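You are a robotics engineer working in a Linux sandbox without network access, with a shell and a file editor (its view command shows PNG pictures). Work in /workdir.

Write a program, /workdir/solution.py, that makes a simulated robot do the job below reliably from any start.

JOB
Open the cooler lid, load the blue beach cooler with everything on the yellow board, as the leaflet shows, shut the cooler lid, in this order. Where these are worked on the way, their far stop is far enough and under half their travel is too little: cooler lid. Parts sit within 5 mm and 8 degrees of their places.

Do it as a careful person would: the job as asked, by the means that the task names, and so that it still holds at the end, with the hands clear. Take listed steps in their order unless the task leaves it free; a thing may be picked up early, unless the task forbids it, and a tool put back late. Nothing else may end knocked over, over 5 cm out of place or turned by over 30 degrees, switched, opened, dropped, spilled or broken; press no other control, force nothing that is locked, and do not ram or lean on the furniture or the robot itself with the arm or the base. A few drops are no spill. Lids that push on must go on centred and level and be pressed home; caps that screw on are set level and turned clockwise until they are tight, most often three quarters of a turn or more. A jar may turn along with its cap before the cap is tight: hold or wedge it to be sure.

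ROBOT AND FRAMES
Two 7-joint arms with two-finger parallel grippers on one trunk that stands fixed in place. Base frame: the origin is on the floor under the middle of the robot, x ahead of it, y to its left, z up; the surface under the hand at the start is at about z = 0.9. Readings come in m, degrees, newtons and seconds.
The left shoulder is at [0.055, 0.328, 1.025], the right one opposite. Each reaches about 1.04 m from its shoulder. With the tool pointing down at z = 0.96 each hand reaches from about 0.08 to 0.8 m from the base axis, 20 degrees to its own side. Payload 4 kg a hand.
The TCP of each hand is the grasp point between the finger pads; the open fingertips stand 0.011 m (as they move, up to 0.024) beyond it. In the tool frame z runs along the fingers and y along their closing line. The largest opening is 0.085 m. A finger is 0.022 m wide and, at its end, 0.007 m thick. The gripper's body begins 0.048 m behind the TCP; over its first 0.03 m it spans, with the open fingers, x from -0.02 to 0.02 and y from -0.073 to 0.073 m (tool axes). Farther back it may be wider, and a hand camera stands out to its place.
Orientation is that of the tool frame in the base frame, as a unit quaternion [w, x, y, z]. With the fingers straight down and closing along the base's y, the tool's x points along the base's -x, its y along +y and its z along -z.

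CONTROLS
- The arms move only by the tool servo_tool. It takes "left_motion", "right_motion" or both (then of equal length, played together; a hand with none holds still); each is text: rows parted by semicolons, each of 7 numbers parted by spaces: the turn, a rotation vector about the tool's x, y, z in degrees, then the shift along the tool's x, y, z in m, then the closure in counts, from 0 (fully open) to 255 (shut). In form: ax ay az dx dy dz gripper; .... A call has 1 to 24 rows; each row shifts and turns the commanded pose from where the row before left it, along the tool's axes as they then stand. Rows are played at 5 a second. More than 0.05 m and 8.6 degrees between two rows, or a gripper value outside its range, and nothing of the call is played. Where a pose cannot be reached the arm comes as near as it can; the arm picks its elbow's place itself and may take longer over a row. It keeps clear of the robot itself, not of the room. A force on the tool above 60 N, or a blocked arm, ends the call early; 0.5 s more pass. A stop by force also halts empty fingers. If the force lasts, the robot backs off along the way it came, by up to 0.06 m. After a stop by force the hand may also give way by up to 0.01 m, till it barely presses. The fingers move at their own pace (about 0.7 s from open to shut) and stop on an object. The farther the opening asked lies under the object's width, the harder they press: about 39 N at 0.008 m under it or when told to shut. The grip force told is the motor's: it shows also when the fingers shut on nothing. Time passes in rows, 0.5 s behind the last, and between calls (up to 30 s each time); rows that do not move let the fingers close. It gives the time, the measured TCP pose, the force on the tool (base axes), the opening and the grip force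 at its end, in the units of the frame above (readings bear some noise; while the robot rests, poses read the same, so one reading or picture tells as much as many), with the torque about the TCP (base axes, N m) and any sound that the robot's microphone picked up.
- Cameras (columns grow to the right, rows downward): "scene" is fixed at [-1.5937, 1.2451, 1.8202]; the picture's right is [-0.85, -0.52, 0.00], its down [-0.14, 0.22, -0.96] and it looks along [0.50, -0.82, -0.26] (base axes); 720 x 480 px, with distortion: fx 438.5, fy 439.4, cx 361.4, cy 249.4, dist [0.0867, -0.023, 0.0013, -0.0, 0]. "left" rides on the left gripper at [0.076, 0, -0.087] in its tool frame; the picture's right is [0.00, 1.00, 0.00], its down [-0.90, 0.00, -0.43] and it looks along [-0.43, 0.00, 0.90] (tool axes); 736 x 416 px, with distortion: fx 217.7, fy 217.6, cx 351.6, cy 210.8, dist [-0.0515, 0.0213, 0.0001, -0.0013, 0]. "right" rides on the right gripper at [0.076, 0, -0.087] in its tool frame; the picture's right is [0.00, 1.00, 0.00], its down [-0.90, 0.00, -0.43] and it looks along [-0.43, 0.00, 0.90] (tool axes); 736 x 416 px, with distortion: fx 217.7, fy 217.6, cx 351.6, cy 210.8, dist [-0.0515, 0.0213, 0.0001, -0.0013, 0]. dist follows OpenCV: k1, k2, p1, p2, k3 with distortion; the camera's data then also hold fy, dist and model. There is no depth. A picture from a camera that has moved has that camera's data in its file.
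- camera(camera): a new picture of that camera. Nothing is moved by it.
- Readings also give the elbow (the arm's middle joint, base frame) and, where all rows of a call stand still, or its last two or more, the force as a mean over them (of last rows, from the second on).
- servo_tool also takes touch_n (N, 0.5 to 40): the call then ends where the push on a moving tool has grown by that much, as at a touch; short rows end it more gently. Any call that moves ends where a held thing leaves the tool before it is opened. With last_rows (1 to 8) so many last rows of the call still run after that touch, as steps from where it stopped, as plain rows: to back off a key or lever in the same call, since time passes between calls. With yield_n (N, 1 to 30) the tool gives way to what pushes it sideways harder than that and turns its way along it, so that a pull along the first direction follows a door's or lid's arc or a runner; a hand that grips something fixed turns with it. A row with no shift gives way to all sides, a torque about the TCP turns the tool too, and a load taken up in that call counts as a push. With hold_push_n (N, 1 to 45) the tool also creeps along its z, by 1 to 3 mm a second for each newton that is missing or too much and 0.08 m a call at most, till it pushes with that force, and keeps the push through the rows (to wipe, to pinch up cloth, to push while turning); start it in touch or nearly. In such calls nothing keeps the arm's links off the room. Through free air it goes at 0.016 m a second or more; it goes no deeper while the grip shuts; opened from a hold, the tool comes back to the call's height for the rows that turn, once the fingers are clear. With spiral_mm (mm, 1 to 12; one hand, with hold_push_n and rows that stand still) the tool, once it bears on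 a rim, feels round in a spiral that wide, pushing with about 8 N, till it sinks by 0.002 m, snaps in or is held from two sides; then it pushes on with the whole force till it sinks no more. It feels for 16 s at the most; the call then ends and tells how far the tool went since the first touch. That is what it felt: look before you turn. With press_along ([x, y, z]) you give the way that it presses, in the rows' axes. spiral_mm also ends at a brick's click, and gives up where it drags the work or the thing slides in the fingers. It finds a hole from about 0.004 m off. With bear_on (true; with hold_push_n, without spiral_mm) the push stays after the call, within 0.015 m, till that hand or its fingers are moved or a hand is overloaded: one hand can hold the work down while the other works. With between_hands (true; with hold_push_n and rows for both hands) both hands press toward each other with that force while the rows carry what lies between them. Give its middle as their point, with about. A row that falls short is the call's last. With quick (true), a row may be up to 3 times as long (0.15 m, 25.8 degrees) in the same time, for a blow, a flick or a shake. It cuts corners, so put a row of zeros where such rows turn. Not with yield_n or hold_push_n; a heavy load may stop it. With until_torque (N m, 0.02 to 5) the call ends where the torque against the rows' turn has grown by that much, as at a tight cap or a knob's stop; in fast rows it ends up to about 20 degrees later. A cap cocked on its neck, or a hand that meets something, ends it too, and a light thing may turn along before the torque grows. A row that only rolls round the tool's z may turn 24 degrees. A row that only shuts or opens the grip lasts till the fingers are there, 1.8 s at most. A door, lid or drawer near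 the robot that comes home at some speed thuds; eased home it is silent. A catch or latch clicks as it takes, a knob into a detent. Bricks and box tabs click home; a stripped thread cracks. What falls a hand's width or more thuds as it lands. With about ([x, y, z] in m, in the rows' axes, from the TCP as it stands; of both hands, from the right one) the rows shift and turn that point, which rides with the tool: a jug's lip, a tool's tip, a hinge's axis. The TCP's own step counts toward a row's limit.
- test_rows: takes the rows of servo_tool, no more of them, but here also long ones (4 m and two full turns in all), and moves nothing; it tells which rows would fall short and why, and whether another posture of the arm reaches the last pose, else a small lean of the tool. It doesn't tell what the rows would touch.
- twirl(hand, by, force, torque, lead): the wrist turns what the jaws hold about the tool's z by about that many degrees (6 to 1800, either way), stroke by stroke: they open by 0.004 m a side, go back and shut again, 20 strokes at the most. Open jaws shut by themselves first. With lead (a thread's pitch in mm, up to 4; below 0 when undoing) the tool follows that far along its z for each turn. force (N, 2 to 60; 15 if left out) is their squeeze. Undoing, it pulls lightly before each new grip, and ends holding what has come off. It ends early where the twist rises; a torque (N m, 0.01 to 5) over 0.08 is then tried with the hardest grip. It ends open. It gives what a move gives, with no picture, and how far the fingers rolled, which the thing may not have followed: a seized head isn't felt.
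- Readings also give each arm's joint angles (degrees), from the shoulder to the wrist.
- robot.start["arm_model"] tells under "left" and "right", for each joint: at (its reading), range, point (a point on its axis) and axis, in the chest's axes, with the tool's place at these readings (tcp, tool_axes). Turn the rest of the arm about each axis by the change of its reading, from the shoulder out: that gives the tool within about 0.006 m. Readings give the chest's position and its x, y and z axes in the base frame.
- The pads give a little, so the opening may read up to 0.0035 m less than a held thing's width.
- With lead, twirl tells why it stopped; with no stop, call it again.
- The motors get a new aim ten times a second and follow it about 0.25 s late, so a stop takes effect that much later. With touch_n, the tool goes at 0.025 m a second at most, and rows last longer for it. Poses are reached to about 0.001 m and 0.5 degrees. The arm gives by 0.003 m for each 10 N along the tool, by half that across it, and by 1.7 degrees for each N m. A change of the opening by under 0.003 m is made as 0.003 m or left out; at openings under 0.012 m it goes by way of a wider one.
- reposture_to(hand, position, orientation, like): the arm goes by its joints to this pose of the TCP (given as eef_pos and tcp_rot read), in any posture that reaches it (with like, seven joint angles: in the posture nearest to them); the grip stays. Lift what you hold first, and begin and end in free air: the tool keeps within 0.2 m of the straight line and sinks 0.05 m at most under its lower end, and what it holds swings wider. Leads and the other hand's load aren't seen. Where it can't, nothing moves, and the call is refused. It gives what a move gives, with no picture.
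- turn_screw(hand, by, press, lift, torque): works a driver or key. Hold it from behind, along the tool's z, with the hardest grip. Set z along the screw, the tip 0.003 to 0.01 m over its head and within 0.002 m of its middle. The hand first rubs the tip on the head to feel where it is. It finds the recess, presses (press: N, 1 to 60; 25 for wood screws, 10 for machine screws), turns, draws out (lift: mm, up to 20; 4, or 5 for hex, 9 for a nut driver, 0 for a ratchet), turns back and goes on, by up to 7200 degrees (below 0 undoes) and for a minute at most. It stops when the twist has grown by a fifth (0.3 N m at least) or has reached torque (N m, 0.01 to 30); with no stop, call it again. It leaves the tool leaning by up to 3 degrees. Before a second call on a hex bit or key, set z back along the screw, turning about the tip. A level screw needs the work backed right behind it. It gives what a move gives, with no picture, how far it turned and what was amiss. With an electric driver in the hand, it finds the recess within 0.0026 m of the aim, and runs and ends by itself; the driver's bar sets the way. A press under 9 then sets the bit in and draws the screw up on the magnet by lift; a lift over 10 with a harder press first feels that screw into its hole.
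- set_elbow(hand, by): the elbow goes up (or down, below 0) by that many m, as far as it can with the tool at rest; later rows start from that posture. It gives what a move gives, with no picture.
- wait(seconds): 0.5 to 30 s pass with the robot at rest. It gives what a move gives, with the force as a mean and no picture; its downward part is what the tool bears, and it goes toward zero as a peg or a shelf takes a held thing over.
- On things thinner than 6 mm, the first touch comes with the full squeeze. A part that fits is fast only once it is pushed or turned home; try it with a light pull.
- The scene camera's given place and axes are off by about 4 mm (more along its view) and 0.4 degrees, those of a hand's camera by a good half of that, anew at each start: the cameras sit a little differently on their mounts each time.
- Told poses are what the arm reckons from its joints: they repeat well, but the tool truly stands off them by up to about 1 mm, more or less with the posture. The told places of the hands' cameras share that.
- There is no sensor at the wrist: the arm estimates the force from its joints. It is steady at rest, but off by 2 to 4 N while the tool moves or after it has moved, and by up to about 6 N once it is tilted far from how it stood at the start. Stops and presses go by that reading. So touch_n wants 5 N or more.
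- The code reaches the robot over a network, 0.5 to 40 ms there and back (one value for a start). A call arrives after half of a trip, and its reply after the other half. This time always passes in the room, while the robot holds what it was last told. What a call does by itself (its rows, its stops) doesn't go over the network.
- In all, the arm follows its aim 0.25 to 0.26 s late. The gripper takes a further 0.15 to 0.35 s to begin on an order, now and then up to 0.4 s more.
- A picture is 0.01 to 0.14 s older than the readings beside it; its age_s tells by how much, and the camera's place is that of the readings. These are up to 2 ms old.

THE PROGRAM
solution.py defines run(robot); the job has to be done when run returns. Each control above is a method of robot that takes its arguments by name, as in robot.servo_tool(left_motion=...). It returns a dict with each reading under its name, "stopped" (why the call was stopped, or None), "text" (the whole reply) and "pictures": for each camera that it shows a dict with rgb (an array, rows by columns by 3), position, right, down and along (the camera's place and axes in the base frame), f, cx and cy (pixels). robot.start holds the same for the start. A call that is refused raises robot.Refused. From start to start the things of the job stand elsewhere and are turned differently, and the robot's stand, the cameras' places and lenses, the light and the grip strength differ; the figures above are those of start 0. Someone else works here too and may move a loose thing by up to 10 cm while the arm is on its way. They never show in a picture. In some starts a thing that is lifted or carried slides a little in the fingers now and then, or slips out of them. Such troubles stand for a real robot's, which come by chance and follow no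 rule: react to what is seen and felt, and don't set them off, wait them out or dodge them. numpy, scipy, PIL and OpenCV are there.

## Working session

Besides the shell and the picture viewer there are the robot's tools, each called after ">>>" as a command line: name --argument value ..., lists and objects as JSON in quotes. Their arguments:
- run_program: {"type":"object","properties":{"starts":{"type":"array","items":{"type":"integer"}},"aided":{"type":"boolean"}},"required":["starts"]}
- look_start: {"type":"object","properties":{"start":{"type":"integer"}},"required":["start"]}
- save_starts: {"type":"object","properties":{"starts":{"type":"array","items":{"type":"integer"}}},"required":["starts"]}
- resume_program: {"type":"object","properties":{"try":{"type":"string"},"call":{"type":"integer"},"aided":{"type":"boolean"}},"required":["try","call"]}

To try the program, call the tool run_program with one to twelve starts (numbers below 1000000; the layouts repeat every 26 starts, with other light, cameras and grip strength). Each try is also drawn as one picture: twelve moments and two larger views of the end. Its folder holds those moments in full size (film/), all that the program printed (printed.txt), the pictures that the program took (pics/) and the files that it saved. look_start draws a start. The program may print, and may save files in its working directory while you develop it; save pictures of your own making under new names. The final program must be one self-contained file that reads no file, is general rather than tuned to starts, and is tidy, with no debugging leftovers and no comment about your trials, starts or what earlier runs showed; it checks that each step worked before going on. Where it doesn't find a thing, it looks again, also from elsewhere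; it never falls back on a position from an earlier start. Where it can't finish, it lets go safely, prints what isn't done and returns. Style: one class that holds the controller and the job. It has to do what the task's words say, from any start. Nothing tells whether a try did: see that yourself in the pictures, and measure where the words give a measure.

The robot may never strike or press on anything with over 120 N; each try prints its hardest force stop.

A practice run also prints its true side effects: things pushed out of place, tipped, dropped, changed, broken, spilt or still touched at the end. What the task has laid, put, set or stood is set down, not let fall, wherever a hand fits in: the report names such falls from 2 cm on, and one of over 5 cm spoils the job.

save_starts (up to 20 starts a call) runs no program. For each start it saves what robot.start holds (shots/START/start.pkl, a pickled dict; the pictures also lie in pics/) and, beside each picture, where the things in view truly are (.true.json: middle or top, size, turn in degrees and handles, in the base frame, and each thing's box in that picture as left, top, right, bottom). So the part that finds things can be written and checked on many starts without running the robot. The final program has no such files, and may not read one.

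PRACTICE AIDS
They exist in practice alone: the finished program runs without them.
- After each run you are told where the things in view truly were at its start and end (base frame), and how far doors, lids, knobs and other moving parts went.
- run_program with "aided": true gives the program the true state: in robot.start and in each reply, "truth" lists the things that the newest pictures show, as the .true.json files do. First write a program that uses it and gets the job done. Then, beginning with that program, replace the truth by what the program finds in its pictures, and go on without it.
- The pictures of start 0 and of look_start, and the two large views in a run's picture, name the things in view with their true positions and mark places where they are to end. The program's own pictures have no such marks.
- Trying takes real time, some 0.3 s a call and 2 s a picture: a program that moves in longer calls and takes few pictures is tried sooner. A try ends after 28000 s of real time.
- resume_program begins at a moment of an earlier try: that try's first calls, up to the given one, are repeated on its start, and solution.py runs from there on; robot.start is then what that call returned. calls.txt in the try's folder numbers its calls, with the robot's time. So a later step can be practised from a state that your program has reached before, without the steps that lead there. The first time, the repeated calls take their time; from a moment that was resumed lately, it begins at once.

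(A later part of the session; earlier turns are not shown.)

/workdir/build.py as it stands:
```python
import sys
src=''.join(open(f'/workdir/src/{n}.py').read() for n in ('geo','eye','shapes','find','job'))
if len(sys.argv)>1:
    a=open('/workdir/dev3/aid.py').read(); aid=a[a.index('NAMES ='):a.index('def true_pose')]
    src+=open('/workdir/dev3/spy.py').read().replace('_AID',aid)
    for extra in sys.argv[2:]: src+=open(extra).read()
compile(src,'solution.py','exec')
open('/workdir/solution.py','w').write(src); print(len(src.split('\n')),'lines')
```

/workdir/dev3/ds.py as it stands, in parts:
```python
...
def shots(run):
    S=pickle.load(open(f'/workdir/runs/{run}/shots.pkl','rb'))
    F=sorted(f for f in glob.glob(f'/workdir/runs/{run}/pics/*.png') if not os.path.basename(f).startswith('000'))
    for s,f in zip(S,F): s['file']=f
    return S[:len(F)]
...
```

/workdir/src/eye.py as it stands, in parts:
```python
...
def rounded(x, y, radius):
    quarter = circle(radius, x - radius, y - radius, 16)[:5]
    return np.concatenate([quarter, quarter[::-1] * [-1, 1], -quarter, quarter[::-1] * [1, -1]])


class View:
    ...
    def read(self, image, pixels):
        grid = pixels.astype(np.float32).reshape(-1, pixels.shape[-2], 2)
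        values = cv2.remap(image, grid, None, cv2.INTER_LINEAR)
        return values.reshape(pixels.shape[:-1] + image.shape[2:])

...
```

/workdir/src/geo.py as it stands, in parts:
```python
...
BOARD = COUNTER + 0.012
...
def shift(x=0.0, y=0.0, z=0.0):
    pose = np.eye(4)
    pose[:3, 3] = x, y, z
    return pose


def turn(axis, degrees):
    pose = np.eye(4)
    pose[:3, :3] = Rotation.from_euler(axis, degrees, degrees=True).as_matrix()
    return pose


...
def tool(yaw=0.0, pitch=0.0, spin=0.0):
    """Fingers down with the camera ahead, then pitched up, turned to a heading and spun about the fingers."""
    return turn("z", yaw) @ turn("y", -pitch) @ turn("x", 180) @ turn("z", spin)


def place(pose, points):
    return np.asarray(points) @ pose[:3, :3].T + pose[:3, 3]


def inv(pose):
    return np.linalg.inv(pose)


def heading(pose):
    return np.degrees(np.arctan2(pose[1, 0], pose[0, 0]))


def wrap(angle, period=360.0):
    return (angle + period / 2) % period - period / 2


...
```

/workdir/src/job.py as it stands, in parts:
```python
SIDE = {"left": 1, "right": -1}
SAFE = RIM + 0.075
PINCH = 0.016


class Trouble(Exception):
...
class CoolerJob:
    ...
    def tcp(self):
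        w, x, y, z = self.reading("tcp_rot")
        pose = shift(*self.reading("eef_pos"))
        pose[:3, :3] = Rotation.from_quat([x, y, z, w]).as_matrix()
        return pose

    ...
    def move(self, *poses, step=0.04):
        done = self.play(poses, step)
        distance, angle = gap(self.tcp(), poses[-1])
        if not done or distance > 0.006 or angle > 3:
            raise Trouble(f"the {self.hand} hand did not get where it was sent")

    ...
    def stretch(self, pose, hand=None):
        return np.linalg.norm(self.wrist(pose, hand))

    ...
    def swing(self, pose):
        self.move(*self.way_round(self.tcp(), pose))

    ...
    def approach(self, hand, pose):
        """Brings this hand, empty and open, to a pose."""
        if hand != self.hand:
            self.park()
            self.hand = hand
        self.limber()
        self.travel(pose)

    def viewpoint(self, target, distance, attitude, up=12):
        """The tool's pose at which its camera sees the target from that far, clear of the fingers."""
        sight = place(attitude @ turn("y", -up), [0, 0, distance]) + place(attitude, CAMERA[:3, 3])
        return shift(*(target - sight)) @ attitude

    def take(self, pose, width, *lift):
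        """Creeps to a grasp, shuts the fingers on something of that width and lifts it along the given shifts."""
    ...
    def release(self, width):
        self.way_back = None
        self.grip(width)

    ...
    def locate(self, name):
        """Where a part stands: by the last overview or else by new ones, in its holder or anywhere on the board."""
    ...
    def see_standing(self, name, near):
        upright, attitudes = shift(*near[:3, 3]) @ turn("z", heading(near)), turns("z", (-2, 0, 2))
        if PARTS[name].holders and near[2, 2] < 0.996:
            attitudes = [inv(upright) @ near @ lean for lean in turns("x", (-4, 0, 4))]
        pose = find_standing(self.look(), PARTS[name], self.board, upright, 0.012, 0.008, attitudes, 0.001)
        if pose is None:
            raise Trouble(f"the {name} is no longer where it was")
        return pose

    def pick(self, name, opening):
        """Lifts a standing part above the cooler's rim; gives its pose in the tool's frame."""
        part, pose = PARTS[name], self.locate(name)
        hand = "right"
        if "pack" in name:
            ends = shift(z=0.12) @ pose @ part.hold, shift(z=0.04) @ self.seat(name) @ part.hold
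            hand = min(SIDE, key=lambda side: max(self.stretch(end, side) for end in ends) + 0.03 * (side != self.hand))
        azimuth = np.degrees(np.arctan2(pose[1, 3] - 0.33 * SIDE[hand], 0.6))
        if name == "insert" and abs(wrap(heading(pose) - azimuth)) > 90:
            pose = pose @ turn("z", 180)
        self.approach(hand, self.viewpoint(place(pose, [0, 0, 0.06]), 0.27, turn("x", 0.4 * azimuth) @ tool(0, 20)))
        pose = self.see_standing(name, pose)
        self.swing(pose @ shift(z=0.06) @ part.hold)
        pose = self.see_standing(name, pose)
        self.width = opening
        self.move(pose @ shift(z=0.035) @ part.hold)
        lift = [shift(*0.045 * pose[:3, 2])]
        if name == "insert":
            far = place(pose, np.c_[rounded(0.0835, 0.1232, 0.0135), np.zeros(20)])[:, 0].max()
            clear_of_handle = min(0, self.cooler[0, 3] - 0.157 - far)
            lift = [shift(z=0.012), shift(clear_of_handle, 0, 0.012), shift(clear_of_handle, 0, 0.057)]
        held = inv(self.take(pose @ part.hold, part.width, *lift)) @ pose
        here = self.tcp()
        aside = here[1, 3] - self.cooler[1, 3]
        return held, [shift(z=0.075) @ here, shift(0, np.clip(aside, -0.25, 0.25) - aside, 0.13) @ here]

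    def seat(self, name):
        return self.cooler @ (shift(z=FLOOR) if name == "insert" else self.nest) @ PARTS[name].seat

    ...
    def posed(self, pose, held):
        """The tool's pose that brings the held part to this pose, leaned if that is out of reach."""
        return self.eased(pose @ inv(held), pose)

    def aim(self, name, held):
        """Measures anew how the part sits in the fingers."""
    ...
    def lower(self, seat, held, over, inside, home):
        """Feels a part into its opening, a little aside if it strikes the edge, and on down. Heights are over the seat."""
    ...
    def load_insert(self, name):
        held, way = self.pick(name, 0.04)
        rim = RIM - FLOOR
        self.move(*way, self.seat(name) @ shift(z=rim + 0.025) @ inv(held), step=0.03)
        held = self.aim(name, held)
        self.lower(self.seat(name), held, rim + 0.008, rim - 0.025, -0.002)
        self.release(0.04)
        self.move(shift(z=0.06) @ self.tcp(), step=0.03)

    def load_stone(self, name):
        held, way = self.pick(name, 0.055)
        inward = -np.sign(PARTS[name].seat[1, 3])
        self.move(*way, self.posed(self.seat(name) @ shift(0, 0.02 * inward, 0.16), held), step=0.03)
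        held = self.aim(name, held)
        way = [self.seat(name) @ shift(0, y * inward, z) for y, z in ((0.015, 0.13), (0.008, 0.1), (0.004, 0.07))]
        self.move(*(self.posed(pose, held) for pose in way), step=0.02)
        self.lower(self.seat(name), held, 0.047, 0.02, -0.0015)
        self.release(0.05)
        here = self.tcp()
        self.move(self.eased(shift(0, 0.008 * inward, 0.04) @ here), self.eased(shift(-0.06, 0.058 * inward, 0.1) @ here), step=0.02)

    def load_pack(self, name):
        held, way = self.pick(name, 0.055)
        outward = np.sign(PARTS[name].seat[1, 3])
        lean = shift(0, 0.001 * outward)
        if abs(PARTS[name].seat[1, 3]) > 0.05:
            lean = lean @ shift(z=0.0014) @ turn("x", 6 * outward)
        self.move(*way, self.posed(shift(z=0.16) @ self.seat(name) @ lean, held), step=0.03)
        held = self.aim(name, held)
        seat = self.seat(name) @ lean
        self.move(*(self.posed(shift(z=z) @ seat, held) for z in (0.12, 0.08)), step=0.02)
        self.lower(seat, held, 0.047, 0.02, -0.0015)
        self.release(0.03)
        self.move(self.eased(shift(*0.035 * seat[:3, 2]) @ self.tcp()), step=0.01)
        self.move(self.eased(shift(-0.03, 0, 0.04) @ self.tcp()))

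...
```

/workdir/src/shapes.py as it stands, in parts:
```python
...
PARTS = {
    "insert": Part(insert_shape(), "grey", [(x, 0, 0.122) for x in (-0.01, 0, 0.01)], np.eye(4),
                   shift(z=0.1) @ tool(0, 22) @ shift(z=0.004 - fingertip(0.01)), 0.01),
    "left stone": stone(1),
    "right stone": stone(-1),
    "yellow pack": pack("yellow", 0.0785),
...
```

```bash
cd /workdir && cat src/eye.py src/find.py
```

```text
CAMERA = shift(0.0757, 0, -0.0875) @ turn("y", -25.5) @ turn("z", 90)
# Ranges of hue and of saturation.
TINTS = {"red": (-25, 18, 0.45, 1), "orange": (12, 37, 0.35, 1), "yellow": (37, 62, 0.45, 1), "green": (66, 160, 0.35, 1),
         "blue": (195, 260, 0.3, 1), "grey": (0, 360, 0, 0.42)}


class Shape:
    """A rigid thing made of convex prisms: their edges are looked for, their faces hide what lies behind."""

    def __init__(self):
        self.ends, self.sides = np.zeros((0, 2, 3)), np.zeros((0, 2, 3))
        self.sharp, self.owner, self.solids = np.zeros(0, bool), np.zeros(0, int), []

    def edges(self, a, b, one, other, sharp, owner=-1):
        a, b, one, other = np.broadcast_arrays(a, b, one, other)
        self.ends = np.concatenate([self.ends, np.stack([a, b], 1)])
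        self.sides = np.concatenate([self.sides, np.stack([one, other], 1)])
        self.sharp = np.r_[self.sharp, np.broadcast_to(sharp, len(a))]
        self.owner = np.r_[self.owner, np.full(len(a), owner)]
        return self

    def drawn(self, outline, z, frame=np.eye(4)):
        ring = place(frame, np.c_[outline, np.full(len(outline), z)])
        return self.edges(ring, np.roll(ring, -1, 0), frame[:3, 2], frame[:3, 2], True)

    def prism(self, outline, low, high, frame=np.eye(4), seen=True, hides=True):
        bottom, top = (place(frame, np.c_[outline, np.full(len(outline), z)]) for z in (low, high))
        up = frame[:3, 2]
        walls = unit(np.cross(np.roll(top, -1, 0) - top, up))
        owner = len(self.solids) if hides else -1
        if seen:
            self.edges(top, np.roll(top, -1, 0), walls, up, True, owner)
            self.edges(bottom, np.roll(bottom, -1, 0), walls, -up, True, owner)
            before = np.roll(walls, 1, 0)
            self.edges(bottom, top, walls, before, (walls * before).sum(1) < 0.5, owner)
        if hides:
            normals = np.r_[walls, [up, -up]]
            self.solids.append((normals, (normals * np.r_[top, top[:1], bottom[:1]]).sum(1) + 0.0002))
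        return self

    def box(self, x, y, z, **options):
        return self.prism([(x[0], y[0]), (x[1], y[0]), (x[1], y[1]), (x[0], y[1])], *z, **options)

    def covers(self, eye, points, owners=None):
        """Which points lie behind or inside a solid, seen from the eye (all in the shape's frame)."""
        hidden = np.zeros(len(points), bool)
        for index, (normals, levels) in enumerate(self.solids):
            height = points @ normals.T - levels
            climb = normals @ eye - levels - height
            with np.errstate(divide="ignore", invalid="ignore"):
                cut = -height / climb
            enter = np.where(climb < 0, cut, 0).max(1, initial=0)
            leave = np.where(climb >= 0, cut, 1).min(1, initial=1)
            hidden |= (enter < leave) & (owners != index)
        return hidden

    def outline(self, eye, pitch):
        """Points along the edges that show from the eye, their directions, and the outward side of silhouettes."""
        facing = (self.sides * (eye - self.ends[:, :1])).sum(2) > 0
        rim = facing[:, 0] != facing[:, 1]
        chosen = np.flatnonzero(rim | (self.sharp & facing[:, 0]))
        a, b = self.ends[chosen, 0], self.ends[chosen, 1]
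        rays = a - eye
        extent = np.cumsum(np.linalg.norm(np.cross(b - a, unit(rays)), axis=1) / np.linalg.norm((a + b) / 2 - eye, axis=1))
        marks = np.arange(pitch / 2, extent[-1], pitch) if len(extent) else np.zeros(0)
        edge = np.searchsorted(extent, marks)
        start = np.r_[0, extent][edge]
        points = a[edge] + (b - a)[edge] * ((marks - start) / (extent[edge] - start))[:, None]
        keep = ~self.covers(eye, points, self.owner[chosen][edge])
        outward = self.sides[chosen].sum(1) * rim[chosen, None]
        return points[keep], unit(b - a)[edge[keep]], outward[edge[keep]]


def circle(radius, x=0.0, y=0.0, count=24):
    angles = np.arange(count) * 2 * np.pi / count
    return np.c_[x + radius * np.cos(angles), y + radius * np.sin(angles)]


def rounded(x, y, radius):
    quarter = circle(radius, x - radius, y - radius, 16)[:5]
    return np.concatenate([quarter, quarter[::-1] * [-1, 1], -quarter, quarter[::-1] * [1, -1]])


class View:
    """A picture of a hand's camera, with the means to compare shapes with it."""

    def __init__(self, picture, mount, opening):
        self.pose = shift(*picture["position"])
        axes = np.array([picture["right"], picture["down"], picture["along"]]).T
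        self.pose[:3, :3] = Rotation.from_matrix(axes).as_matrix()
        self.tool = self.pose @ inv(CAMERA)
        self.pose = self.pose @ mount
        self.focal = np.array([picture["f"], picture.get("fy", picture["f"])])
        self.centre = np.array([picture["cx"], picture["cy"]])
        self.lens = np.array(picture.get("dist", np.zeros(5)), float)
        self.rgb = cv2.GaussianBlur(picture["rgb"].astype(np.float32), (0, 0), 0.6)
        self.hsv, self.tints = cv2.cvtColor(self.rgb, cv2.COLOR_RGB2HSV), {}
        dx, dy = (cv2.Sobel(self.rgb, cv2.CV_32F, *order, scale=1 / 8) for order in ((1, 0), (0, 1)))
        xx, yy, xy = (dx * dx).mean(2), (dy * dy).mean(2), (dx * dy).mean(2)
        energy = xx + yy
        self.grain = np.dstack([xx - yy, 2 * xy]) / (0.5 * (energy + cv2.dilate(energy, np.ones((3, 3)))) + 6)[..., None]
        self.free = np.ones(energy.shape, np.float32)
        self.free[[0, 1, -2, -1]] = self.free[:, [0, 1, -2, -1]] = 0
        if opening is not None:
            share = np.clip(opening / OPENING, 0, 1)
            half = share * FINGERS[0] + (1 - share) * FINGERS[1]
            outline = self.project(place(self.tool, np.r_[half, half[::-1] * [1, -1, 1]]))
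            cv2.fillPoly(self.free, [outline.round().astype(np.int32)], 0)
            self.free = cv2.erode(self.free, np.ones((7, 7)))

    def project(self, points):
        local = (points - self.pose[:3, 3]) @ self.pose[:3, :3]
        depth = np.maximum(local[..., 2], 1e-3)
        x, y = np.clip(local[..., 0] / depth, -3, 3), np.clip(local[..., 1] / depth, -3, 3)
        k1, k2, p1, p2, k3 = self.lens
        r = x * x + y * y
        gain = 1 + r * (k1 + r * (k2 + r * k3))
        bent = x * gain + 2 * p1 * x * y + p2 * (r + 2 * x * x), y * gain + p1 * (r + 2 * y * y) + 2 * p2 * x * y
        return np.stack(bent, -1) * self.focal + self.centre

    def read(self, image, pixels):
        grid = pixels.astype(np.float32).reshape(-1, pixels.shape[-2], 2)
        values = cv2.remap(image, grid, None, cv2.INTER_LINEAR)
        return values.reshape(pixels.shape[:-1] + image.shape[2:])

    def tint(self, colour):
        """Where the picture has this colour."""
        if colour not in self.tints:
            first, last, least, most = TINTS[colour]
            hue, saturation, value = cv2.split(self.hsv)
            inside = ((hue - first) % 360 < last - first) & (least <= saturation) & (saturation <= most) & (value > 12)
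            self.tints[colour] = inside * self.free
        return self.tints[colour]

    def normals(self, points, along):
        ahead = unit(self.project(points + 0.0005 * along) - self.project(points))
        return ahead[:, ::-1] * [1, -1]

    def outline(self, shape, pose, pitch, others=()):
        """The shape's edge points that this picture can show, in the base frame, and their normals in the picture."""
        eye = self.pose[:3, 3]
        points, along, outward = shape.outline(place(inv(pose), eye), pitch / self.focal[0])
        points, along, outward = place(pose, points), along @ pose[:3, :3].T, outward @ pose[:3, :3].T
        keep = self.read(self.free, self.project(points)) > 0.9 if len(points) else np.zeros(0, bool)
        for other, where in others:
            keep &= ~other.covers(place(inv(where), eye), place(inv(where), points))
        return points[keep], self.normals(points[keep], along[keep])

    def nearest_edges(self, pixels, normals, reach):
        """How far along each normal the nearest good edge of that direction lies, and how good it is."""
        steps = np.arange(-reach - 1, reach + 1.01, 0.5)
        lines = pixels[:, None] + steps[:, None] * normals[:, None]
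        aside = normals[:, None, ::-1] * [1, -1]
        profile = sum(self.read(self.rgb, lines + k * aside) for k in (-1, 0, 1)) / 3
        slope = np.linalg.norm(profile[:, 2:] - profile[:, :-2], axis=2)
        before, here, after = slope[:, :-2], slope[:, 1:-1], slope[:, 2:]
        doubled = np.c_[normals[:, 0] ** 2 - normals[:, 1] ** 2, 2 * normals[:, 0] * normals[:, 1]]
        agreement = (self.read(self.grain, lines[:, 2:-2]) * doubled[:, None]).sum(2)
        quality = np.where((here >= before) & (here > after), np.clip(agreement, 0, 1), 0)
        merit = quality * here ** 0.3 * np.exp(-(steps[2:-2] / reach) ** 2)
        rows, best = np.arange(len(pixels)), merit.argmax(1)
        a, b, c = before[rows, best], here[rows, best], after[rows, best]
        fraction = np.clip(0.25 * (a - c) / np.minimum(a - 2 * b + c, -1e-6), -0.25, 0.25)
        return steps[2:-2][best] + fraction, quality[rows, best]


def lattice(x=0.0, y=0.0, z=0.0, step=0.002):
    axes = [np.arange(-int(half / step), int(half / step) + 1) * step for half in (x, y, z)]
    return np.stack(np.meshgrid(*axes), -1).reshape(-1, 3)


def search(views, shape, poses, shifts, others=(), pitch=5, blur=1.0, toll=0.0):
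    """For each pose, the shift (base axes) at which the pictures' edges run most like the shape's; best first.

    The toll is what each metre of shift takes off the score."""
    fields = [cv2.GaussianBlur(view.grain * view.free[..., None], (0, 0), blur) for view in views]
    found = []
    for pose in poses:
        total, count = np.zeros(len(shifts)), 12
        for view, field in zip(views, fields):
            points, normals = view.outline(shape, pose, pitch, others)
            if len(points):
                doubled = np.c_[normals[:, 0] ** 2 - normals[:, 1] ** 2, 2 * normals[:, 0] * normals[:, 1]]
                pixels = view.project((points + shifts[:, None]).astype(np.float32))
                total += (view.read(field, pixels) * doubled).sum((1, 2))
                count += len(points)
        scores = total / count - toll * np.linalg.norm(shifts, axis=1)
        found.append((scores.max(), shift(*shifts[scores.argmax()]) @ pose))
    return sorted(found, key=lambda item: -item[0])


def fit(views, shape, guess, spread, others=(), reaches=(3, 2, 1.5, 1.5), about=(0, 0, 0)):
    """Draws a shape onto the pictures' edges. The spread (mm and degrees, own axes) says how far it may go.

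    Gives the pose and the share of the shape's visible edges that the pictures bear out."""
    scale, pivot = np.asarray(spread) * np.repeat([0.001, np.pi / 180], 3), shift(*about)
    change, support = np.zeros(6), 0.0

    def posed(amounts):
        return guess @ pivot @ nudge(amounts * scale) @ inv(pivot)

    for reach in reaches:
        pose = posed(change)
        slopes, misses, qualities = [], [], []
        for view in views:
            points, normals = view.outline(shape, pose, 2.5, others)
            if len(points):
                pixels, local = view.project(points), place(inv(pose), points)
                moved = [view.project(place(posed(change + 1e-3 * axis), local)) for axis in np.eye(6)]
                slopes.append(((np.array(moved) - pixels) * normals).sum(2).T / 1e-3)
                miss, quality = view.nearest_edges(pixels, normals, reach)
                misses.append(miss)
                qualities.append(quality)
        if sum(map(len, misses)) < 12:
            return guess, 0.0
        slopes, misses, qualities = map(np.concatenate, (slopes, misses, qualities))
        step = np.zeros(6)
        for width in (reach, reach / 2, reach / 3, reach / 3):
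            weights = qualities / (1 + ((misses - slopes @ step) / width) ** 2) ** 2
            step = np.linalg.solve(slopes.T * weights @ slopes + np.eye(6), slopes.T @ (weights * misses) - change)
        change += step
        support = np.mean(np.minimum(qualities / 0.5, 1) / (1 + (misses - slopes @ step) ** 4))
    return posed(change), support


def camera_mount(picture):
    """How the camera really sits on its hand, from where the open fingers show in the picture."""
    view, fingers = View(picture, np.eye(4), None), finger_shape()
    guess = search([view], fingers, [view.tool], lattice(0.006, 0.006, 0.011, 0.001), blur=1.5)[0][1]
    pose, support = fit([view], fingers, guess, (4, 4, 6, 0.4, 0.4, 0.4), reaches=(4, 3, 2, 1.5, 1.5))
    return inv(CAMERA) @ inv(pose) @ view.tool @ CAMERA, support


def turns(axis, angles):
    return [turn(axis, angle) for angle in angles]


def seek(view, shape, frame, x, y, attitudes, step, spread, others=(), about=(0, 0, 0), count=2, keep=None):
    """The best matches of a shape within x and y of a level frame, as poses with their support."""
    xs, ys = (np.linspace(-half, half, 2 * int(np.ceil(half / 12 / step)) + 1)[1::2] for half in (x, y))
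    poses = [frame @ shift(a, b) @ attitude for a in xs for b in ys for attitude in attitudes]
    shifts = lattice(x / len(xs) + step / 2, y / len(ys) + step / 2, 0, step) @ frame[:3, :3].T
    found = search([view], shape, poses, shifts, others, pitch=4 if step < 0.003 else 8, blur=max(1.0, step / 0.0025))
    kept = [pose for _, pose in found if keep is None or keep(pose)]
    fits = [fit([view], shape, pose, spread, others, about=about) for pose in kept[:count]]
    return sorted(fits, key=lambda item: -item[1])


def shade(view, part, pose, colour=None):
    """How much of the part's top has its colour, or the given one."""
    return view.read(view.tint(colour or part.colour), view.project(place(pose, part.spots))).mean()


def find_cooler(view, near, shut, x, y):
    shape = SHUT_COOLER if shut else OPEN_COOLER
    yaws, step = ((-3, 0, 3), 0.002) if x < 0.05 else (range(-24, 25, 6), 0.005)
    return seek(view, shape, at_height(near, 0), x, y, turns("z", yaws), step, (4, 4, 1.5, 0, 0, 2), count=3)[0]


def find_lid(view, cooler):
    """How many degrees the lid stands open."""
    poses = [cooler @ HINGE @ turn("y", angle) @ inv(HINGE) for angle in range(0, 114, 2)]
    return gap(cooler, search([view], LID, poses, lattice(0.002, 0.002, 0.002), blur=1.5)[0][1])[1]


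def find_standing(view, part, board, frame, x, y, attitudes, step, count=2):
    """A part that stands or leans on the board near the frame, or None."""
    spread = (3, 2, 0.7, 1, 0.3, 1) if part.holders and attitudes[0][2, 2] > 0.999 else (3, 3, 2, 2, 2, 2)
    fits = seek(view, part.shape, frame, x, y, attitudes, step, spread, [(TRAY, board)], (0, 0, 0.05), count,
                lambda pose: shade(view, part, pose) > 0.5)
    return next((pose for pose, support in fits if support > 0.57 and shade(view, part, pose) > 0.65), None)


def overshoot(view, pose):
    """How much longer a pin's stem looks in the picture than it should at this pose."""
    grid = np.stack(np.meshgrid(0, [-0.0045, -0.0013, 0.0013, 0.0045], -np.arange(0.028, 0.06, 0.0003), indexing="ij"), -1)[0]
    rgb = np.log(view.read(view.rgb, view.project(place(pose, grid))) + 12)
    contrast = np.linalg.norm(rgb[::2] - rgb[1::2], axis=2).sum(0)
    return -grid[0, np.cumsum(contrast - 0.4 * np.median(contrast[:45])).argmax(), 2] - 0.0454


def find_held(view, part, guess):
    """The pose of a part that may have slid or swivelled between the pads, and its support."""
    swivels = np.arange(-15, 16, 1.5) if part.head else (0,)
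    poses = [view.tool @ turn("y", angle) @ inv(view.tool) @ guess for angle in swivels]
    found = search([view], part.shape, poses, lattice(0.009, 0, 0.012, 0.001) @ view.tool[:3, :3].T, pitch=3, blur=0.8, toll=10)
    if part.head:
        fits = [fit([view], part.shape, pose, (1.5, 0.4, 1.5, 0.4, 0.05, 0.4), about=(0, 0, 0.007)) for _, pose in found]
        return max(fits, key=lambda item: item[1] - 100 * abs(overshoot(view, item[0])))
    closing = np.abs(guess[:3, :3].T @ view.tool[:3, 1])
    spread = np.r_[1.5 - 1.1 * closing, 0.4 + 2 * closing]
    return fit([view], part.shape, found[0][1], spread, about=place(inv(guess), view.tool[:3, 3]))


def find_board(view, near):
    """The board, as the rectangle of its size that holds the most yellow."""
    yellow, step, found = view.tint("yellow"), 0.004, []
    grid = np.stack(np.meshgrid(np.arange(-0.26, 0.26, step), np.arange(-0.7, 0.7, step), BOARD), -1)[:, :, 0]
    for yaw in range(-20, 21):
        frame = near @ turn("z", yaw)
        share = cv2.blur(view.read(yellow, view.project(place(frame, grid))), (53, 231), borderType=cv2.BORDER_CONSTANT)
        x, y, _ = grid[share > share.max() - 0.002].mean(0)
        found.append((share.max(), frame @ shift(x, y)))
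    share, guess = max(found, key=lambda item: item[0])
    pose, support = fit([view], TRAY, guess, (5, 5, 0, 0, 0, 1), reaches=(4, 3, 2, 1.5, 1.5))
    return pose, min(support, 2 * share)


def ground(board, points):
    x, y, _ = place(inv(board), points).T
    return np.where((abs(x) < 0.105) & (abs(y) < 0.46), BOARD, COUNTER)


def rested(board, shape, pose):
    """The pose lowered or raised until the shape touches the board or the counter."""
    points = place(pose, np.linspace(shape.ends[:, 0], shape.ends[:, 1], 9).reshape(-1, 3))
    return shift(z=(ground(board, points) - points[:, 2]).max()) @ pose


def spot_pins(view, name, board, x, y):
    """Likely places of a pin in a patch of the board's frame, best first: a head with a thin grey ridge running from it."""
    step, middle = 0.0015, PARTS[name].head / 2
    spans = [np.arange(low - 0.06, high + 0.06, step) for low, high in (x, y)]
    grid = np.stack(np.meshgrid(*spans, BOARD + 0.01), -1)[:, :, 0]
    pixels = view.project(place(board, grid))
    rgb, free, orange = (view.read(image, pixels) for image in (view.rgb, view.free, view.tint("orange")))
    grey = np.clip((0.6 - cv2.cvtColor(rgb, cv2.COLOR_RGB2HSV)[..., 1]) / 0.2, 0, 1) * free
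    sharp = np.log(rgb + 12) @ np.array([[1, 0, 0], [-1, -1, 0.5], [0, 1, 0]], np.float32)
    soft = cv2.GaussianBlur(sharp, (0, 0), 1.5)
    inside = np.clip(np.minimum(0.105 - abs(grid[..., 0]), 0.46 - abs(grid[..., 1])) / 0.006, 0, 1).astype(np.float32)

    def at(image, away):
        return cv2.warpAffine(image, np.c_[np.eye(2), -away / step], image.shape[1::-1], borderMode=cv2.BORDER_REPLICATE)

    def ridge(image, away):
        strength = np.maximum(((image - at(image, away)) * (image - at(image, -away))).sum(2), 0)
        return grey * strength / (strength + 0.04)

    blob, allowed = cv2.blur(orange, (13, 13)), 1
    if name == "thermometer":
        allowed = cv2.dilate(blob, np.ones((25, 25))) < 0.45
        yellow, known = (sum(at(image * inside, away) for away in circle(0.025, count=16)) for image in (1 - grey, free))
        blob = cv2.blur(grey * inside, (9, 9)) * np.minimum(yellow / np.maximum(known, 6), 1) ** 3
    scores = []
    for along in circle(1.0, count=48):
        across = along[::-1] * [1, -1]
        line = ridge(sharp, 0.007 * across)
        stem = sum(at(line, (middle + far) * along) for far in (0.009, 0.016, 0.023, 0.03, 0.037)) / 5
        stem = np.maximum(stem - 0.5 * at(line, (middle + 0.057) * along), 0)
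        scores.append(blob * (0.4 + 0.6 * stem))
        if name == "thermometer":
            slab = ridge(soft, 0.017 * along)
            disc = (at(slab, 0.009 * across) + at(slab, -0.009 * across) + ridge(soft, 0.023 * across)) / 3
            scores[-1] = np.maximum(scores[-1], stem * disc * (0.7 + 0.3 * cv2.dilate(inside, np.ones((21, 21)))))
    best, way = allowed * np.sqrt(np.max(scores, 0)), np.argmax(scores, 0) * 7.5
    peaks = (best == cv2.dilate(best, np.ones((21, 21)))) & (best > 0.35)
    peaks &= (abs(grid[..., :2] - [np.mean(x), np.mean(y)]) < [np.ptp(x) / 2, np.ptp(y) / 2]).all(2)
    found = [(score, board @ shift(*point) @ turn("z", yaw + 180) @ turn("y", 90) @ shift(z=-middle))
             for score, point, yaw in zip(best[peaks], grid[peaks], way[peaks])]
    return sorted(found, key=lambda item: -item[0])


def fit_pin(views, name, board, guess):
    """The pose of a pin whose head is near the guess's, out of the ways in which it can lie or stand."""
    part, middle = PARTS[name], PARTS[name].head / 2
    head = shift(*place(guess, [0, 0, middle]))
    rolls = (0, 90) if name == "marker" else (0,)
    families = [[turn("z", yaw) @ turn("y", 90 + tilt) @ turn("z", roll) for yaw in range(0, 360, 6)]
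                for tilt in (0, -17, -32, 20) for roll in rolls]
    families.append([turn("z", spin) @ turn("y", 180) for spin in range(0, 180, 15 if name == "marker" else 180)])
    body, yellow = np.r_[part.spots, lattice(z=0.015, step=0.005) - [0, 0, 0.024]], views[-1].tint("yellow")
    fits = []
    for family in families:
        poses = [rested(board, part.shape, head @ attitude @ shift(z=-middle)) for attitude in family]
        spread = (0.4, 2, 2, 4, 0.7, 0) if family is families[0] else (1, 2, 2, 4, 3, 6 * (name == "marker"))
        for score, pose in search(views, part.shape, poses, lattice(0.012, 0.012, 0, 0.0015), pitch=3, blur=0.7)[:2]:
            pose, support = fit(views, part.shape, pose, spread, about=(0, 0, middle))
            bare = views[-1].read(yellow, views[-1].project(place(pose, body))).mean()
            orange = shade(views[-1], part, pose, "orange")
            support *= min(1, 0.4 + 1.5 * (orange if name == "marker" else 0.8 - orange))
            likely = 0.08 * pose[:3, 2] @ guess[:3, 2] + 0.03 * (family is families[0])
            fits.append((support + score - 0.3 * bare + likely, pose, support))
    return max(fits, key=lambda item: item[0])[1:]


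def find_pins(view, name, board, others, x, y, guesses=()):
    """What looks like the pin in a patch of the board's frame, clear of the other things: merit, support and pose of each."""
    spots = spot_pins(view, name, board, x, y)
    for other, where in others:
        eye = place(inv(where), view.pose[:3, 3])
        spots = [spot for spot in spots if not other.covers(eye, place(inv(where) @ spot[1], [[0, 0, 0]]))[0]]
    fits = [(score, *fit_pin([view], name, board, guess)) for score, guess in spots[:3] + [(0.45, guess) for guess in guesses]]
    return [(2 * score + support, support, pose) for score, pose, support in fits]
```

```bash
cd /workdir && ls runs | tail -3; cat dev3/spy.py; tail -c 3500 runs/027*/log.txt; cat dev3/x2.py | head -50
```

```text
026_start5
026_start6
027_start21


import pickle, traceback, sys
_AID
PINS = {n: dict(stem=0.044) for n in ("thermometer", "marker")}
class Spy(CoolerJob):
    def __init__(s, robot):
        s.log = open("log.txt", "w"); s.shots = []; s.last = things(robot.start); s.step = ""
        super().__init__(robot)
    def say(s, *a): print(f"{s.state['time_s']:6.1f}", *a, file=s.log, flush=True)
    def play(s, poses, step=0.04, **o):
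        try: return super().play(poses, step, **o)
        finally:
            r = s.state
            if len(poses):
                extra = [l[:140] for l in r["text"].split("\n") if "heard" in l or "reach" in l]
                s.say(sys._getframe(1).f_code.co_name, sys._getframe(2).f_code.co_name, s.hand[0], poses[-1][:3, 3].round(3), "e", ((s.tcp()[:3, 3] - poses[-1][:3, 3]) * 1000).round(1), "F", s.reading("force"),
                      "w", s.reading("gripper_width"), "J", np.round(s.reading("joint angles")).astype(int), (r["stopped"] or "")[:110], *extra)
    def look(s):
        v = super().look(); r = s.reply; s.last = things(r); p = dict(r["pictures"][s.hand]); p["rgb"] = None
        tag = sys._getframe(1).f_code.co_name + "<" + sys._getframe(2).f_code.co_name
        s.shots.append(dict(hand=s.hand, name=s.step, tag=tag, truth=s.last, pic=p, tcp=s.tcp(), width=s.reading("gripper_width"), time=s.state["time_s"], cooler=s.cooler, board=s.board, nest=s.nest, loaded=list(s.loaded)))
        s.say("  LOOK", len(s.shots) - 1, s.step, tag); return v
    def judge(s, what, name, pose, limit):
        c = [t for t in s.last if t["name"] == NAMES.get(name, name.replace(" pack", " tortilla pack"))]
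        if not c: s.say("    ", what, name, pose[:3, 3].round(3)); return
        t = min(c, key=lambda t: np.linalg.norm(np.array(t["centre"]) - pose[:3, 3]))
        mid = t["size"][2] / 2 - (0.044 if name in PINS else 0)
        e = (place(pose, [0, 0, mid]) - t["centre"]) * 1000
        tilt = np.degrees(np.arccos(np.clip(pose[2, 2], -1, 1))) - t.get("tilt", 0)
        s.say("    ", what, name, t["centre"], t.get("yaw"), t.get("tilt"), "err", e.round(1), round(tilt))
        if np.linalg.norm(e) > limit or abs(tilt) > limit + 2: print(round(s.state["time_s"]), "OFF", what, name, e.round(), round(tilt))
    def see_standing(s, name, near):
        p = super().see_standing(name, near); s.judge("standing", name, p, 4.5); return p
    def see_pin(s, name, near, earlier=None):
        p, v = super().see_pin(name, near, earlier); s.judge("pin", name, p, 5 if earlier else 25); return p, v
    def locate_pin(s, name, *a):
        p = super().locate_pin(name, *a)
        if p is not None: s.judge("locate", name, p, 25)
        else: s.say("     locate none")
        return p
    def aim(s, name, held):
        h = super().aim(name, held); s.judge("held", name, s.tcp() @ h, 3.5); s.say("     slide", (offset(inv(held) @ h) / np.repeat([1e-3, np.pi / 180], 3)).round(1)); return h
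    def lid_angle(s):
        a = super().lid_angle(); s.say("     lid", round(a)); return a
    def lower(s, *a):
        t = s.state["time_s"]; super().lower(*a); s.say("     lowered in", round(s.state["time_s"] - t))
        if s.state["time_s"] - t > 12: print(round(t), "SLOW lower", s.step, round(s.state["time_s"] - t))
    def back_off(s):
        tb = sys.exc_info()[2]
        where = [f.name for f in traceback.extract_tb(tb)][2:] if tb else []
        print("   at", round(s.state["time_s"]), "shot", len(s.shots) - 1, ">".join(where)); s.say("TROUBLE", sys.exc_info()[1], where); super().back_off()
    def insist(s, what, *a):
        s.step = what; s.say("STEP", what); return super().insist(what, *a)
def run(robot):
    j = Spy(robot)
    try: j.run(); print(round(j.state["time_s"]))
    except Exception as e: print("CRASH", j.state["time_s"], repr(e)[:200], [(f.name, f.lineno) for f in traceback.extract_tb(e.__traceback__)])
    pickle.dump(j.shots, open("shots.pkl", "wb"))
 [-2.5, 2.1, 1.6] w 0.0853 J [ 83  53 -12  28  63 110 -72] 
 280.3 unwind limber r [ 0.35 -0.28  1.26] e [ 0.1 -0.9 -1.3] F [-3.9, 2.2, 2.2] w 0.0853 J [ 59 -24  -3 106  50  87 -57] 
 286.1 move travel r [ 0.591 -0.202  1.175] e [0.2 0.5 1.4] F [-2.5, 1.4, 0.0] w 0.0853 J [  4  16 -19  70  15  71 -24] 
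 286.1   LOOK 4 blue pack look_inside<is_loaded
 288.5 move travel r [ 0.337 -0.112  1.22 ] e [-0.8 -1.2 -0.5] F [-1.9, 0.5, -0.3] w 0.0853 J [ 17  -6 -30  84  12  86 -44] 
 288.5   LOOK 5 blue pack survey<locate
 292.6 move travel r [ 0.342 -0.262  1.22 ] e [-0.1 -0.5  0.3] F [-2.7, 2.4, -1.2] w 0.0853 J [ 11 -17  -6  92   4  84 -14] 
 292.6   LOOK 6 blue pack survey<locate
 297.5 move travel r [0.332 0.038 1.22 ] e [ 0.3  1.  -0.1] F [-2.6, -0.1, -1.1] w 0.0853 J [ 38  17 -44  63  33  98 -71] 
 297.5   LOOK 7 blue pack survey<locate
 301.7 move travel r [0.298 0.16  1.124] e [-0.6 -0.   1. ] F [-2.2, 1.7, -0.4] w 0.0853 J [ 43  21 -44  78  35  70 -93] 
 301.7   LOOK 8 blue pack see_standing<see_standing
 301.7      standing blue pack [0.377, 0.201, 0.965] -88.0 25 err [-0.3  0.8 -1.9] -1
 304.1 move swing r [0.35  0.245 1.064] e [ -7.8 -12.3   8.3] F [-2.8, -0.5, 1.2] w 0.0853 J [ 75  61 -14   8  44 118 -58]  right hand out of reach, approached as far as the arm can: row 6 (row 6: joint 6 at its end (1 is at the shoulder); short by 0.017 m and 6.0
 304.1 TROUBLE the right hand did not get where it was sent ['load_pack', 'pick', 'swing', 'move']
 305.8 back_off back_off r [0.342 0.232 1.14 ] e [-0.4  0.6  0.6] F [-3.8, 1.1, 0.2] w 0.0853 J [ 84  53  -4  28  56 108 -71] 
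 306.5 grip back_off r [0.342 0.233 1.141] e [-0.1 -0.1  0. ] F [-3.6, 1.9, 0.3] w 0.0853 J [ 84  53  -4  28  56 108 -71] 
 310.2 unwind limber r [ 0.35 -0.28  1.26] e [1.2 0.4 1.6] F [-3.2, 2.7, 2.3] w 0.0853 J [ 70 -24   2 106  53  92 -60] 
 316.7 move travel r [ 0.591 -0.202  1.176] e [-0.5  1.5  0.2] F [-3.1, 0.7, 0.8] w 0.0853 J [  4  16 -19  70  15  72 -23] 
 316.7   LOOK 9 blue pack look_inside<is_loaded
 319.2 move travel r [ 0.337 -0.112  1.22 ] e [-0.9 -0.4 -0.8] F [-2.3, 0.3, -0.2] w 0.0853 J [ 17  -6 -30  83  13  86 -45] 
 319.2   LOOK 10 blue pack survey<locate
 323.3 move travel r [ 0.342 -0.262  1.22 ] e [ 0.4 -0.1 -0.8] F [-1.5, 1.5, 0.6] w 0.0853 J [ 11 -18  -5  93   4  83 -14] 
 323.3   LOOK 11 blue pack survey<locate
 328.4 move travel r [0.332 0.038 1.22 ] e [-0.8  0.3  0.2] F [-2.6, 1.0, -1.1] w 0.0853 J [ 38  17 -44  63  33  98 -71] 
 328.4   LOOK 12 blue pack survey<locate
 332.7 move travel r [0.298 0.159 1.123] e [-0.1 -0.3  0.7] F [-2.9, 1.8, -1.3] w 0.0853 J [ 43  21 -44  78  35  71 -92] 
 332.7   LOOK 13 blue pack see_standing<see_standing
 332.7      standing blue pack [0.377, 0.201, 0.965] -88.0 25 err [-1.   1.4 -2.6] -1
 334.8 move swing r [0.349 0.245 1.063] e [ -8.1 -12.2   8.5] F [-3.1, -0.5, 1.3] w 0.0853 J [ 75  61 -18   9  48 118 -59]  right hand out of reach, approached as far as the arm can: row 6 (row 6: joint 6 at its end (1 is at the shoulder); short by 0.017 m and 6.0
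 334.8 TROUBLE the right hand did not get where it was sent ['load_pack', 'pick', 'swing', 'move']
 336.5 back_off back_off r [0.341 0.233 1.14 ] e [0.8 0.1 0.9] F [-4.2, 0.1, 2.8] w 0.0853 J [ 84  53  -8  27  60 109 -71] 
 337.2 grip back_off r [0.342 0.233 1.141] e [-0.1  0.  -0.1] F [-4.2, 0.1, 3.2] w 0.0853 J [ 84  53  -8  27  60 109 -71] 
 341.0 unwind limber r [ 0.35 -0.28  1.26] e [ 0.9 -0.4 -1.3] F [-4.1, 1.9, 1.9] w 0.0853 J [ 64 -24   0 107  52  89 -59] 

def run(robot):
    import time
    j = Spy(robot); rng = np.random.default_rng(int(robot.start["right_joint angles"][0] * 100) % 1000 + 5)
    j.cooler = j.search_cooler(); j.survey(); j.loaded = ["insert"]
    count = [0]; reach = j.reaches
    def counted(p):
        count[0] += 1; ok = reach(p); return ok
    j.reaches = counted
    S = sorted([(rng.uniform(-0.44, 0.44), rng.uniform(-0.1, 0.1), rng.uniform(0, 360), rng.choice(["marker", "thermometer"])) for _ in range(70)])
    bad, ranks = [], []
    for y, x, stem, name in S:
        if abs(x) < 0.065 and 0.15 < abs(y) < 0.37: continue
        pose, rest = j.lying(name, x, y, stem), j.lying(name, 0, 0.085, 98)
        aside, hand = pose[1, 3] - j.board[1, 3], j.pin_hand(pose[:3, 3])
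        try:
            j.approach(hand, j.viewpoint(pose[:3, 3], 0.28, turn("x", 20 if abs(aside) < 0.15 else -20) @ tool(0, 15)))
        except Trouble as e:
            bad.append(("view", round(x, 2), round(y, 2))); continue
        count[0] = 0; t = time.process_time()
        try: j.plan_pinch(name, pose, rest); ranks.append(count[0])
        except Trouble: bad.append((str(name[:3]), round(x, 3), round(y, 3), round(stem), count[0]))
    print("ranks", ranks, "cpu", round(time.process_time() - t, 1)); print("bad", bad)
```

```bash
cd /workdir && cat dev3/ev.py | head -40; cat > /tmp/a.py <<'E'
exec(open('/workdir/dev3/ev.py').read())
exec(open('/workdir/src/job.py').read())
s=shots('027_start21')[8]
C=s['cooler']; B=s['board']; print(C[:3,3],heading(C),B[:3,3],heading(B))
j=CoolerJob.__new__(CoolerJob); j.cooler=C; j.nest=s['nest']; j.hand='right'
part=PARTS['blue pack']
pose=shift(0.377,0.18,BOARD+0.005)@turn('x',-25)
for side in SIDE:
    print(side,[round(j.stretch(e,side),3) for e in (shift(z=0.12)@pose@part.hold,pose@part.hold,shift(z=0.04)@j.seat('blue pack')@part.hold,j.seat('blue pack')@part.hold)])
E
python3 /tmp/a.py
```

```text
import sys,time; sys.path[:0]=['/workdir/dev3','/workdir']
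from ds import *
from tools_m import montage
exec(open('/workdir/src/geo.py').read()+open('/workdir/src/eye.py').read()+open('/workdir/src/shapes.py').read()+open('/workdir/src/find.py').read())
np.set_printoptions(precision=4,suppress=True,linewidth=170)
PINS={n:dict(stem=0.044) for n in ("thermometer","marker")}
_a=open('/workdir/dev3/aid.py').read(); exec(_a[:_a.index('class Aided')])
FP,FM=pickle.load(open('/workdir/dev3/fing.pkl','rb'))
SC=np.repeat([1e-3,np.pi/180],3)
BIAS=np.eye(4)
if os.path.exists('/workdir/dev3/bias.npy'): BIAS=nudge(np.load('/workdir/dev3/bias.npy'))
_M=pickle.load(open('/workdir/dev3/mounts.pkl','rb')) if os.path.exists('/workdir/dev3/mounts.pkl') else {}
def mount(run,h):
    if (run,h) not in _M:
        st=run.split('start')[1]; f=f'/workdir/shots/{st}/start.pkl'
        _M[run,h]=camera_mount(pickle.load(open(f,'rb'))['pictures'][h])[0]; pickle.dump(_M,open('/workdir/dev3/mounts.pkl','wb'))
    return _M[run,h]
RUNS=sorted({r for r,h in FM if h=='right' and not r.startswith('013')})
def sel(name,tags,runs=None):
    for run in runs or RUNS:
        for s in shots(run):
            if name in s['name'] and any(s['tag']==t or (t.endswith('*') and s['tag'].startswith(t[:-1])) for t in tags):
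                s['run']=run; yield s
def view(s): return View(pic(s),mount(s['run'],s['hand']),s['width'])
def overlay(v,items,size=None,k=4,gamma=1.0,others=(),centre=None):
    P=np.concatenate([v.project(v.outline(sh,T,2.5,others)[0]) for sh,T in items])
    if centre is None: centre=(P.min(0)+P.max(0))/2 if len(P) else (352,208)
    if size is None: size=np.ptp(P,axis=0)+30
    o=np.round(np.array(centre)-np.array(size)/2).astype(int); w,h=map(int,size)
    M=np.array([[k,0,-o[0]*k+(k-1)/2],[0,k,-o[1]*k+(k-1)/2]],float)
    im=cv2.warpAffine(np.clip(255*(np.maximum(v.rgb,0)/255)**gamma,0,255).astype(np.uint8)[:,:,::-1].copy(),M,(w*k,h*k),flags=cv2.INTER_CUBIC)
    for p in P:
        x,y=np.round(M@[*p,1]).astype(int)
        if 0<=y<h*k-1 and 0<=x<w*k-1: im[y:y+2,x:x+2]=(255,0,255)
    return im
[ 0.6558 -0.2023  0.0007] 0.13515110195523522 [ 0.387  -0.1105  0.0001] 1.9236260509118166
left [np.float64(0.398), np.float64(0.294), np.float64(0.749), np.float64(0.732)]
right [np.float64(0.782), np.float64(0.734), np.float64(0.583), np.float64(0.561)]
```

```bash
cd /workdir && python3 - <<'E'
s=open('src/job.py').read()
old=s[s.index('    def pick(self, name, opening):'):s.index('    def seat(self, name):')]
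new='''    def pick(self, name, pose, hand, opening):
        """Lifts a standing part; gives its pose in the tool's frame and the way on to above the cooler's rim."""
        part, azimuth = PARTS[name], np.degrees(np.arctan2(pose[1, 3] - 0.33 * SIDE[hand], 0.6))
        if name == "insert" and abs(wrap(heading(pose) - azimuth)) > 90:
            pose = pose @ turn("z", 180)
        self.approach(hand, self.viewpoint(place(pose, [0, 0, 0.06]), 0.27, turn("x", 0.4 * azimuth) @ tool(0, 20)))
        pose = self.see_standing(name, pose)
        self.swing(pose @ shift(z=0.06) @ part.hold)
        pose = self.see_standing(name, pose)
        self.width = opening
        self.move(pose @ shift(z=0.035) @ part.hold)
        lift = [shift(*0.045 * pose[:3, 2])]
        if name == "insert":
            far = place(pose, np.c_[rounded(0.0835, 0.1232, 0.0135), np.zeros(20)])[:, 0].max()
            clear_of_handle = min(0, self.cooler[0, 3] - 0.157 - far)
            lift = [shift(z=0.012), shift(clear_of_handle, 0, 0.012), shift(clear_of_handle, 0, 0.057)]
        held = inv(self.take(pose @ part.hold, part.width, *lift)) @ pose
        here = self.tcp()
        aside = here[1, 3] - self.cooler[1, 3]
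        return held, [shift(z=0.075) @ here, shift(0, np.clip(aside, -0.25, 0.25) - aside, 0.13) @ here]

'''
s=s.replace(old,new)
s=s.replace('held, way = self.pick(name, 0.04)','held, way = self.pick(name, self.locate(name), "right", 0.04)')
s=s.replace('''        held, way = self.pick(name, 0.055)
        inward''','''        held, way = self.pick(name, self.locate(name), "right", 0.055)
        inward''')
s=s.replace('''    def load_pack(self, name):
        held, way = self.pick(name, 0.055)
''','''    def pack_hand(self, name, pose):
        """The hand that stretches least to take the pack and to seat it, and that stretch."""
        ends = pose @ shift(z=0.12) @ PARTS[name].hold, shift(z=0.04) @ self.seat(name) @ PARTS[name].hold
        stretches = {hand: max(self.stretch(end, hand) for end in ends) for hand in SIDE}
        return min(stretches.items(), key=lambda item: item[1] + 0.03 * (item[0] != self.hand))

    def stand_up(self, name, pose):
        """Sets a pack that leans out of the right hand's reach into the leftmost holder."""
        held, way = self.pick(name, pose, "left", 0.055)
        holder = self.board @ shift(0, max(PARTS[name].holders), BOARD)
        self.move(way[0], self.posed(holder @ shift(z=0.125), held), step=0.03)
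        self.lower(holder, self.aim(name, held), 0.045, 0.02, -0.0015)
        self.release(0.055)
        self.move(shift(z=0.06) @ self.tcp(), step=0.02)
        self.overview = None

    def load_pack(self, name):
        pose = self.locate(name)
        if pose[2, 2] < UPRIGHT and self.pack_hand(name, pose)[1] > 0.72:
            self.stand_up(name, pose)
            pose = self.locate(name)
        held, way = self.pick(name, pose, self.pack_hand(name, pose)[0], 0.055)
''')
s=s.replace('near[2, 2] < 0.996','near[2, 2] < UPRIGHT').replace('PINCH = 0.016\n','PINCH = 0.016\nUPRIGHT = np.cos(np.radians(5))\n')
open('src/job.py','w').write(s)
E
python3 dev3/res.py 026_start21 34
```

```text
1337 lines
/workdir/runs/026_start21/pics/176_right.png 255.8 look_inside<is_loaded
146 255.8 s camera
```

>>> resume_program --try "026_start21" --call 146 --aided true

```text
start 21: the program ran to its end; ended at 334 s after 52 calls; force stops 0; side effects: none; picture: runs/028_start21/film.png
truly, at the start (base frame, m): cooler lid middle [0.653, -0.205, 1.078], turned to -0.0 degrees (shut 0.0, open 108.0); cooler insert middle [0.412, -0.137, 0.967], turned -179.0 degrees; warming stone middle [0.382, 0.07, 0.965], turned -88.0 degrees; warming stone middle [0.394, -0.29, 0.965], turned -88.0 degrees; yellow tortilla pack middle [0.396, -0.365, 0.965], turned -88.0 degrees; blue tortilla pack middle [0.378, 0.225, 0.965], turned -88.0 degrees; red tortilla pack middle [0.398, -0.445, 0.965], turned -88.0 degrees; green tortilla pack middle [0.38, 0.145, 0.965], turned -88.0 degrees; dial thermometer middle [0.324, -0.521, 0.928], turned 141.0 degrees; table marker middle [0.476, -0.006, 0.918], turned 158.0 degrees; cooler handle middle [0.557, -0.205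, 1.0], turned to 112.0 degrees (shut 112.0, open 0.0); dial middle [0.59, 0.34, 0.948], turned to 0.0 degrees (shut 0.0, open 355.0); kitchen timer middle [0.59, 0.34, 0.917], turned -100.0 degrees; yellow parts board middle [0.388, -0.11, 0.922], turned -88.0 degrees; beach cooler middle [0.655, -0.205, 0.982], turned -90.0 degrees; middle drawer middle [0.419, -0.318, 0.754], slid to 0.0 (shut 0.0, open 0.38)
truly, at the end (base frame, m): cooler lid middle [0.809, -0.203, 1.166], turned to 108.0 degrees (shut 0.0, open 108.0); cooler insert middle [0.657, -0.203, 0.979], turned 90.0 degrees; warming stone middle [0.657, -0.093, 0.991], turned -90.0 degrees; warming stone middle [0.657, -0.312, 0.991], turned -90.0 degrees; yellow tortilla pack middle [0.656, -0.124, 0.991], turned -90.0 degrees; blue tortilla pack middle [0.655, -0.169, 0.991], turned -90.0 degrees; red tortilla pack middle [0.398, -0.445, 0.965], turned -88.0 degrees; green tortilla pack middle [0.38, 0.145, 0.965], turned -88.0 degrees; dial thermometer middle [0.325, -0.523, 0.928], turned 141.0 degrees; table marker middle [0.476, -0.006, 0.918], turned 158.0 degrees; cooler handle middle [0.559, -0.203, 1.0], turned to 112.0 degrees (shut 112.0, open 0.0); beach cooler middle [0.657, -0.203, 0.982], turned -90.0 degrees; yellow parts board middle [0.388, -0.11, 0.922], turned -88.0 degrees; press lever middle [0.709, -0.459, 0.939], turned to 183.0 degrees (shut 0.0, open 183.0); tortilla middle [0.615, 0.1, 0.906], its own corners [[0.668, 0.055, 0.906], [0.66, 0.153, 0.906], [0.561, 0.145, 0.906], [0.57, 0.046, 0.906]], 100% lying open; white plate middle [0.615, 0.1, 0.91], turned -90.0 degrees
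truly, parts that move: cooler lid turns from 0 (shut) to 108 (open) degrees: -0 at the start, -0 to 108 on the way, 108 at the end; cooler handle turns from 112 (shut) to 0 (open) degrees: 112 at the start, 112 to 112 on the way, 112 at the end; dial turns from 0 (shut) to 355 (open) degrees: 0 at the start, 0 to 0 on the way, 0 at the end; middle drawer slides from 0 (shut) to 380 (open) mm: 0 at the start, 0 to 0 on the way, 0 at the end; press lever turns from 0 (shut) to 183 (open) degrees: 183 at the start, 183 to 183 on the way, 183 at the end; left drawer slides from 0 (shut) to 380 (open) mm: 0 at the start, 0 to 0 on the way, 0 at the end; kitchen scale tare button slides from 0 (shut) to 2 (open) mm: -0 at the start, -0 to -0 on the way, -0 at the end
blue pack True
```

```bash
cd /workdir && python3 build.py spy
```

```text
1318 lines
```

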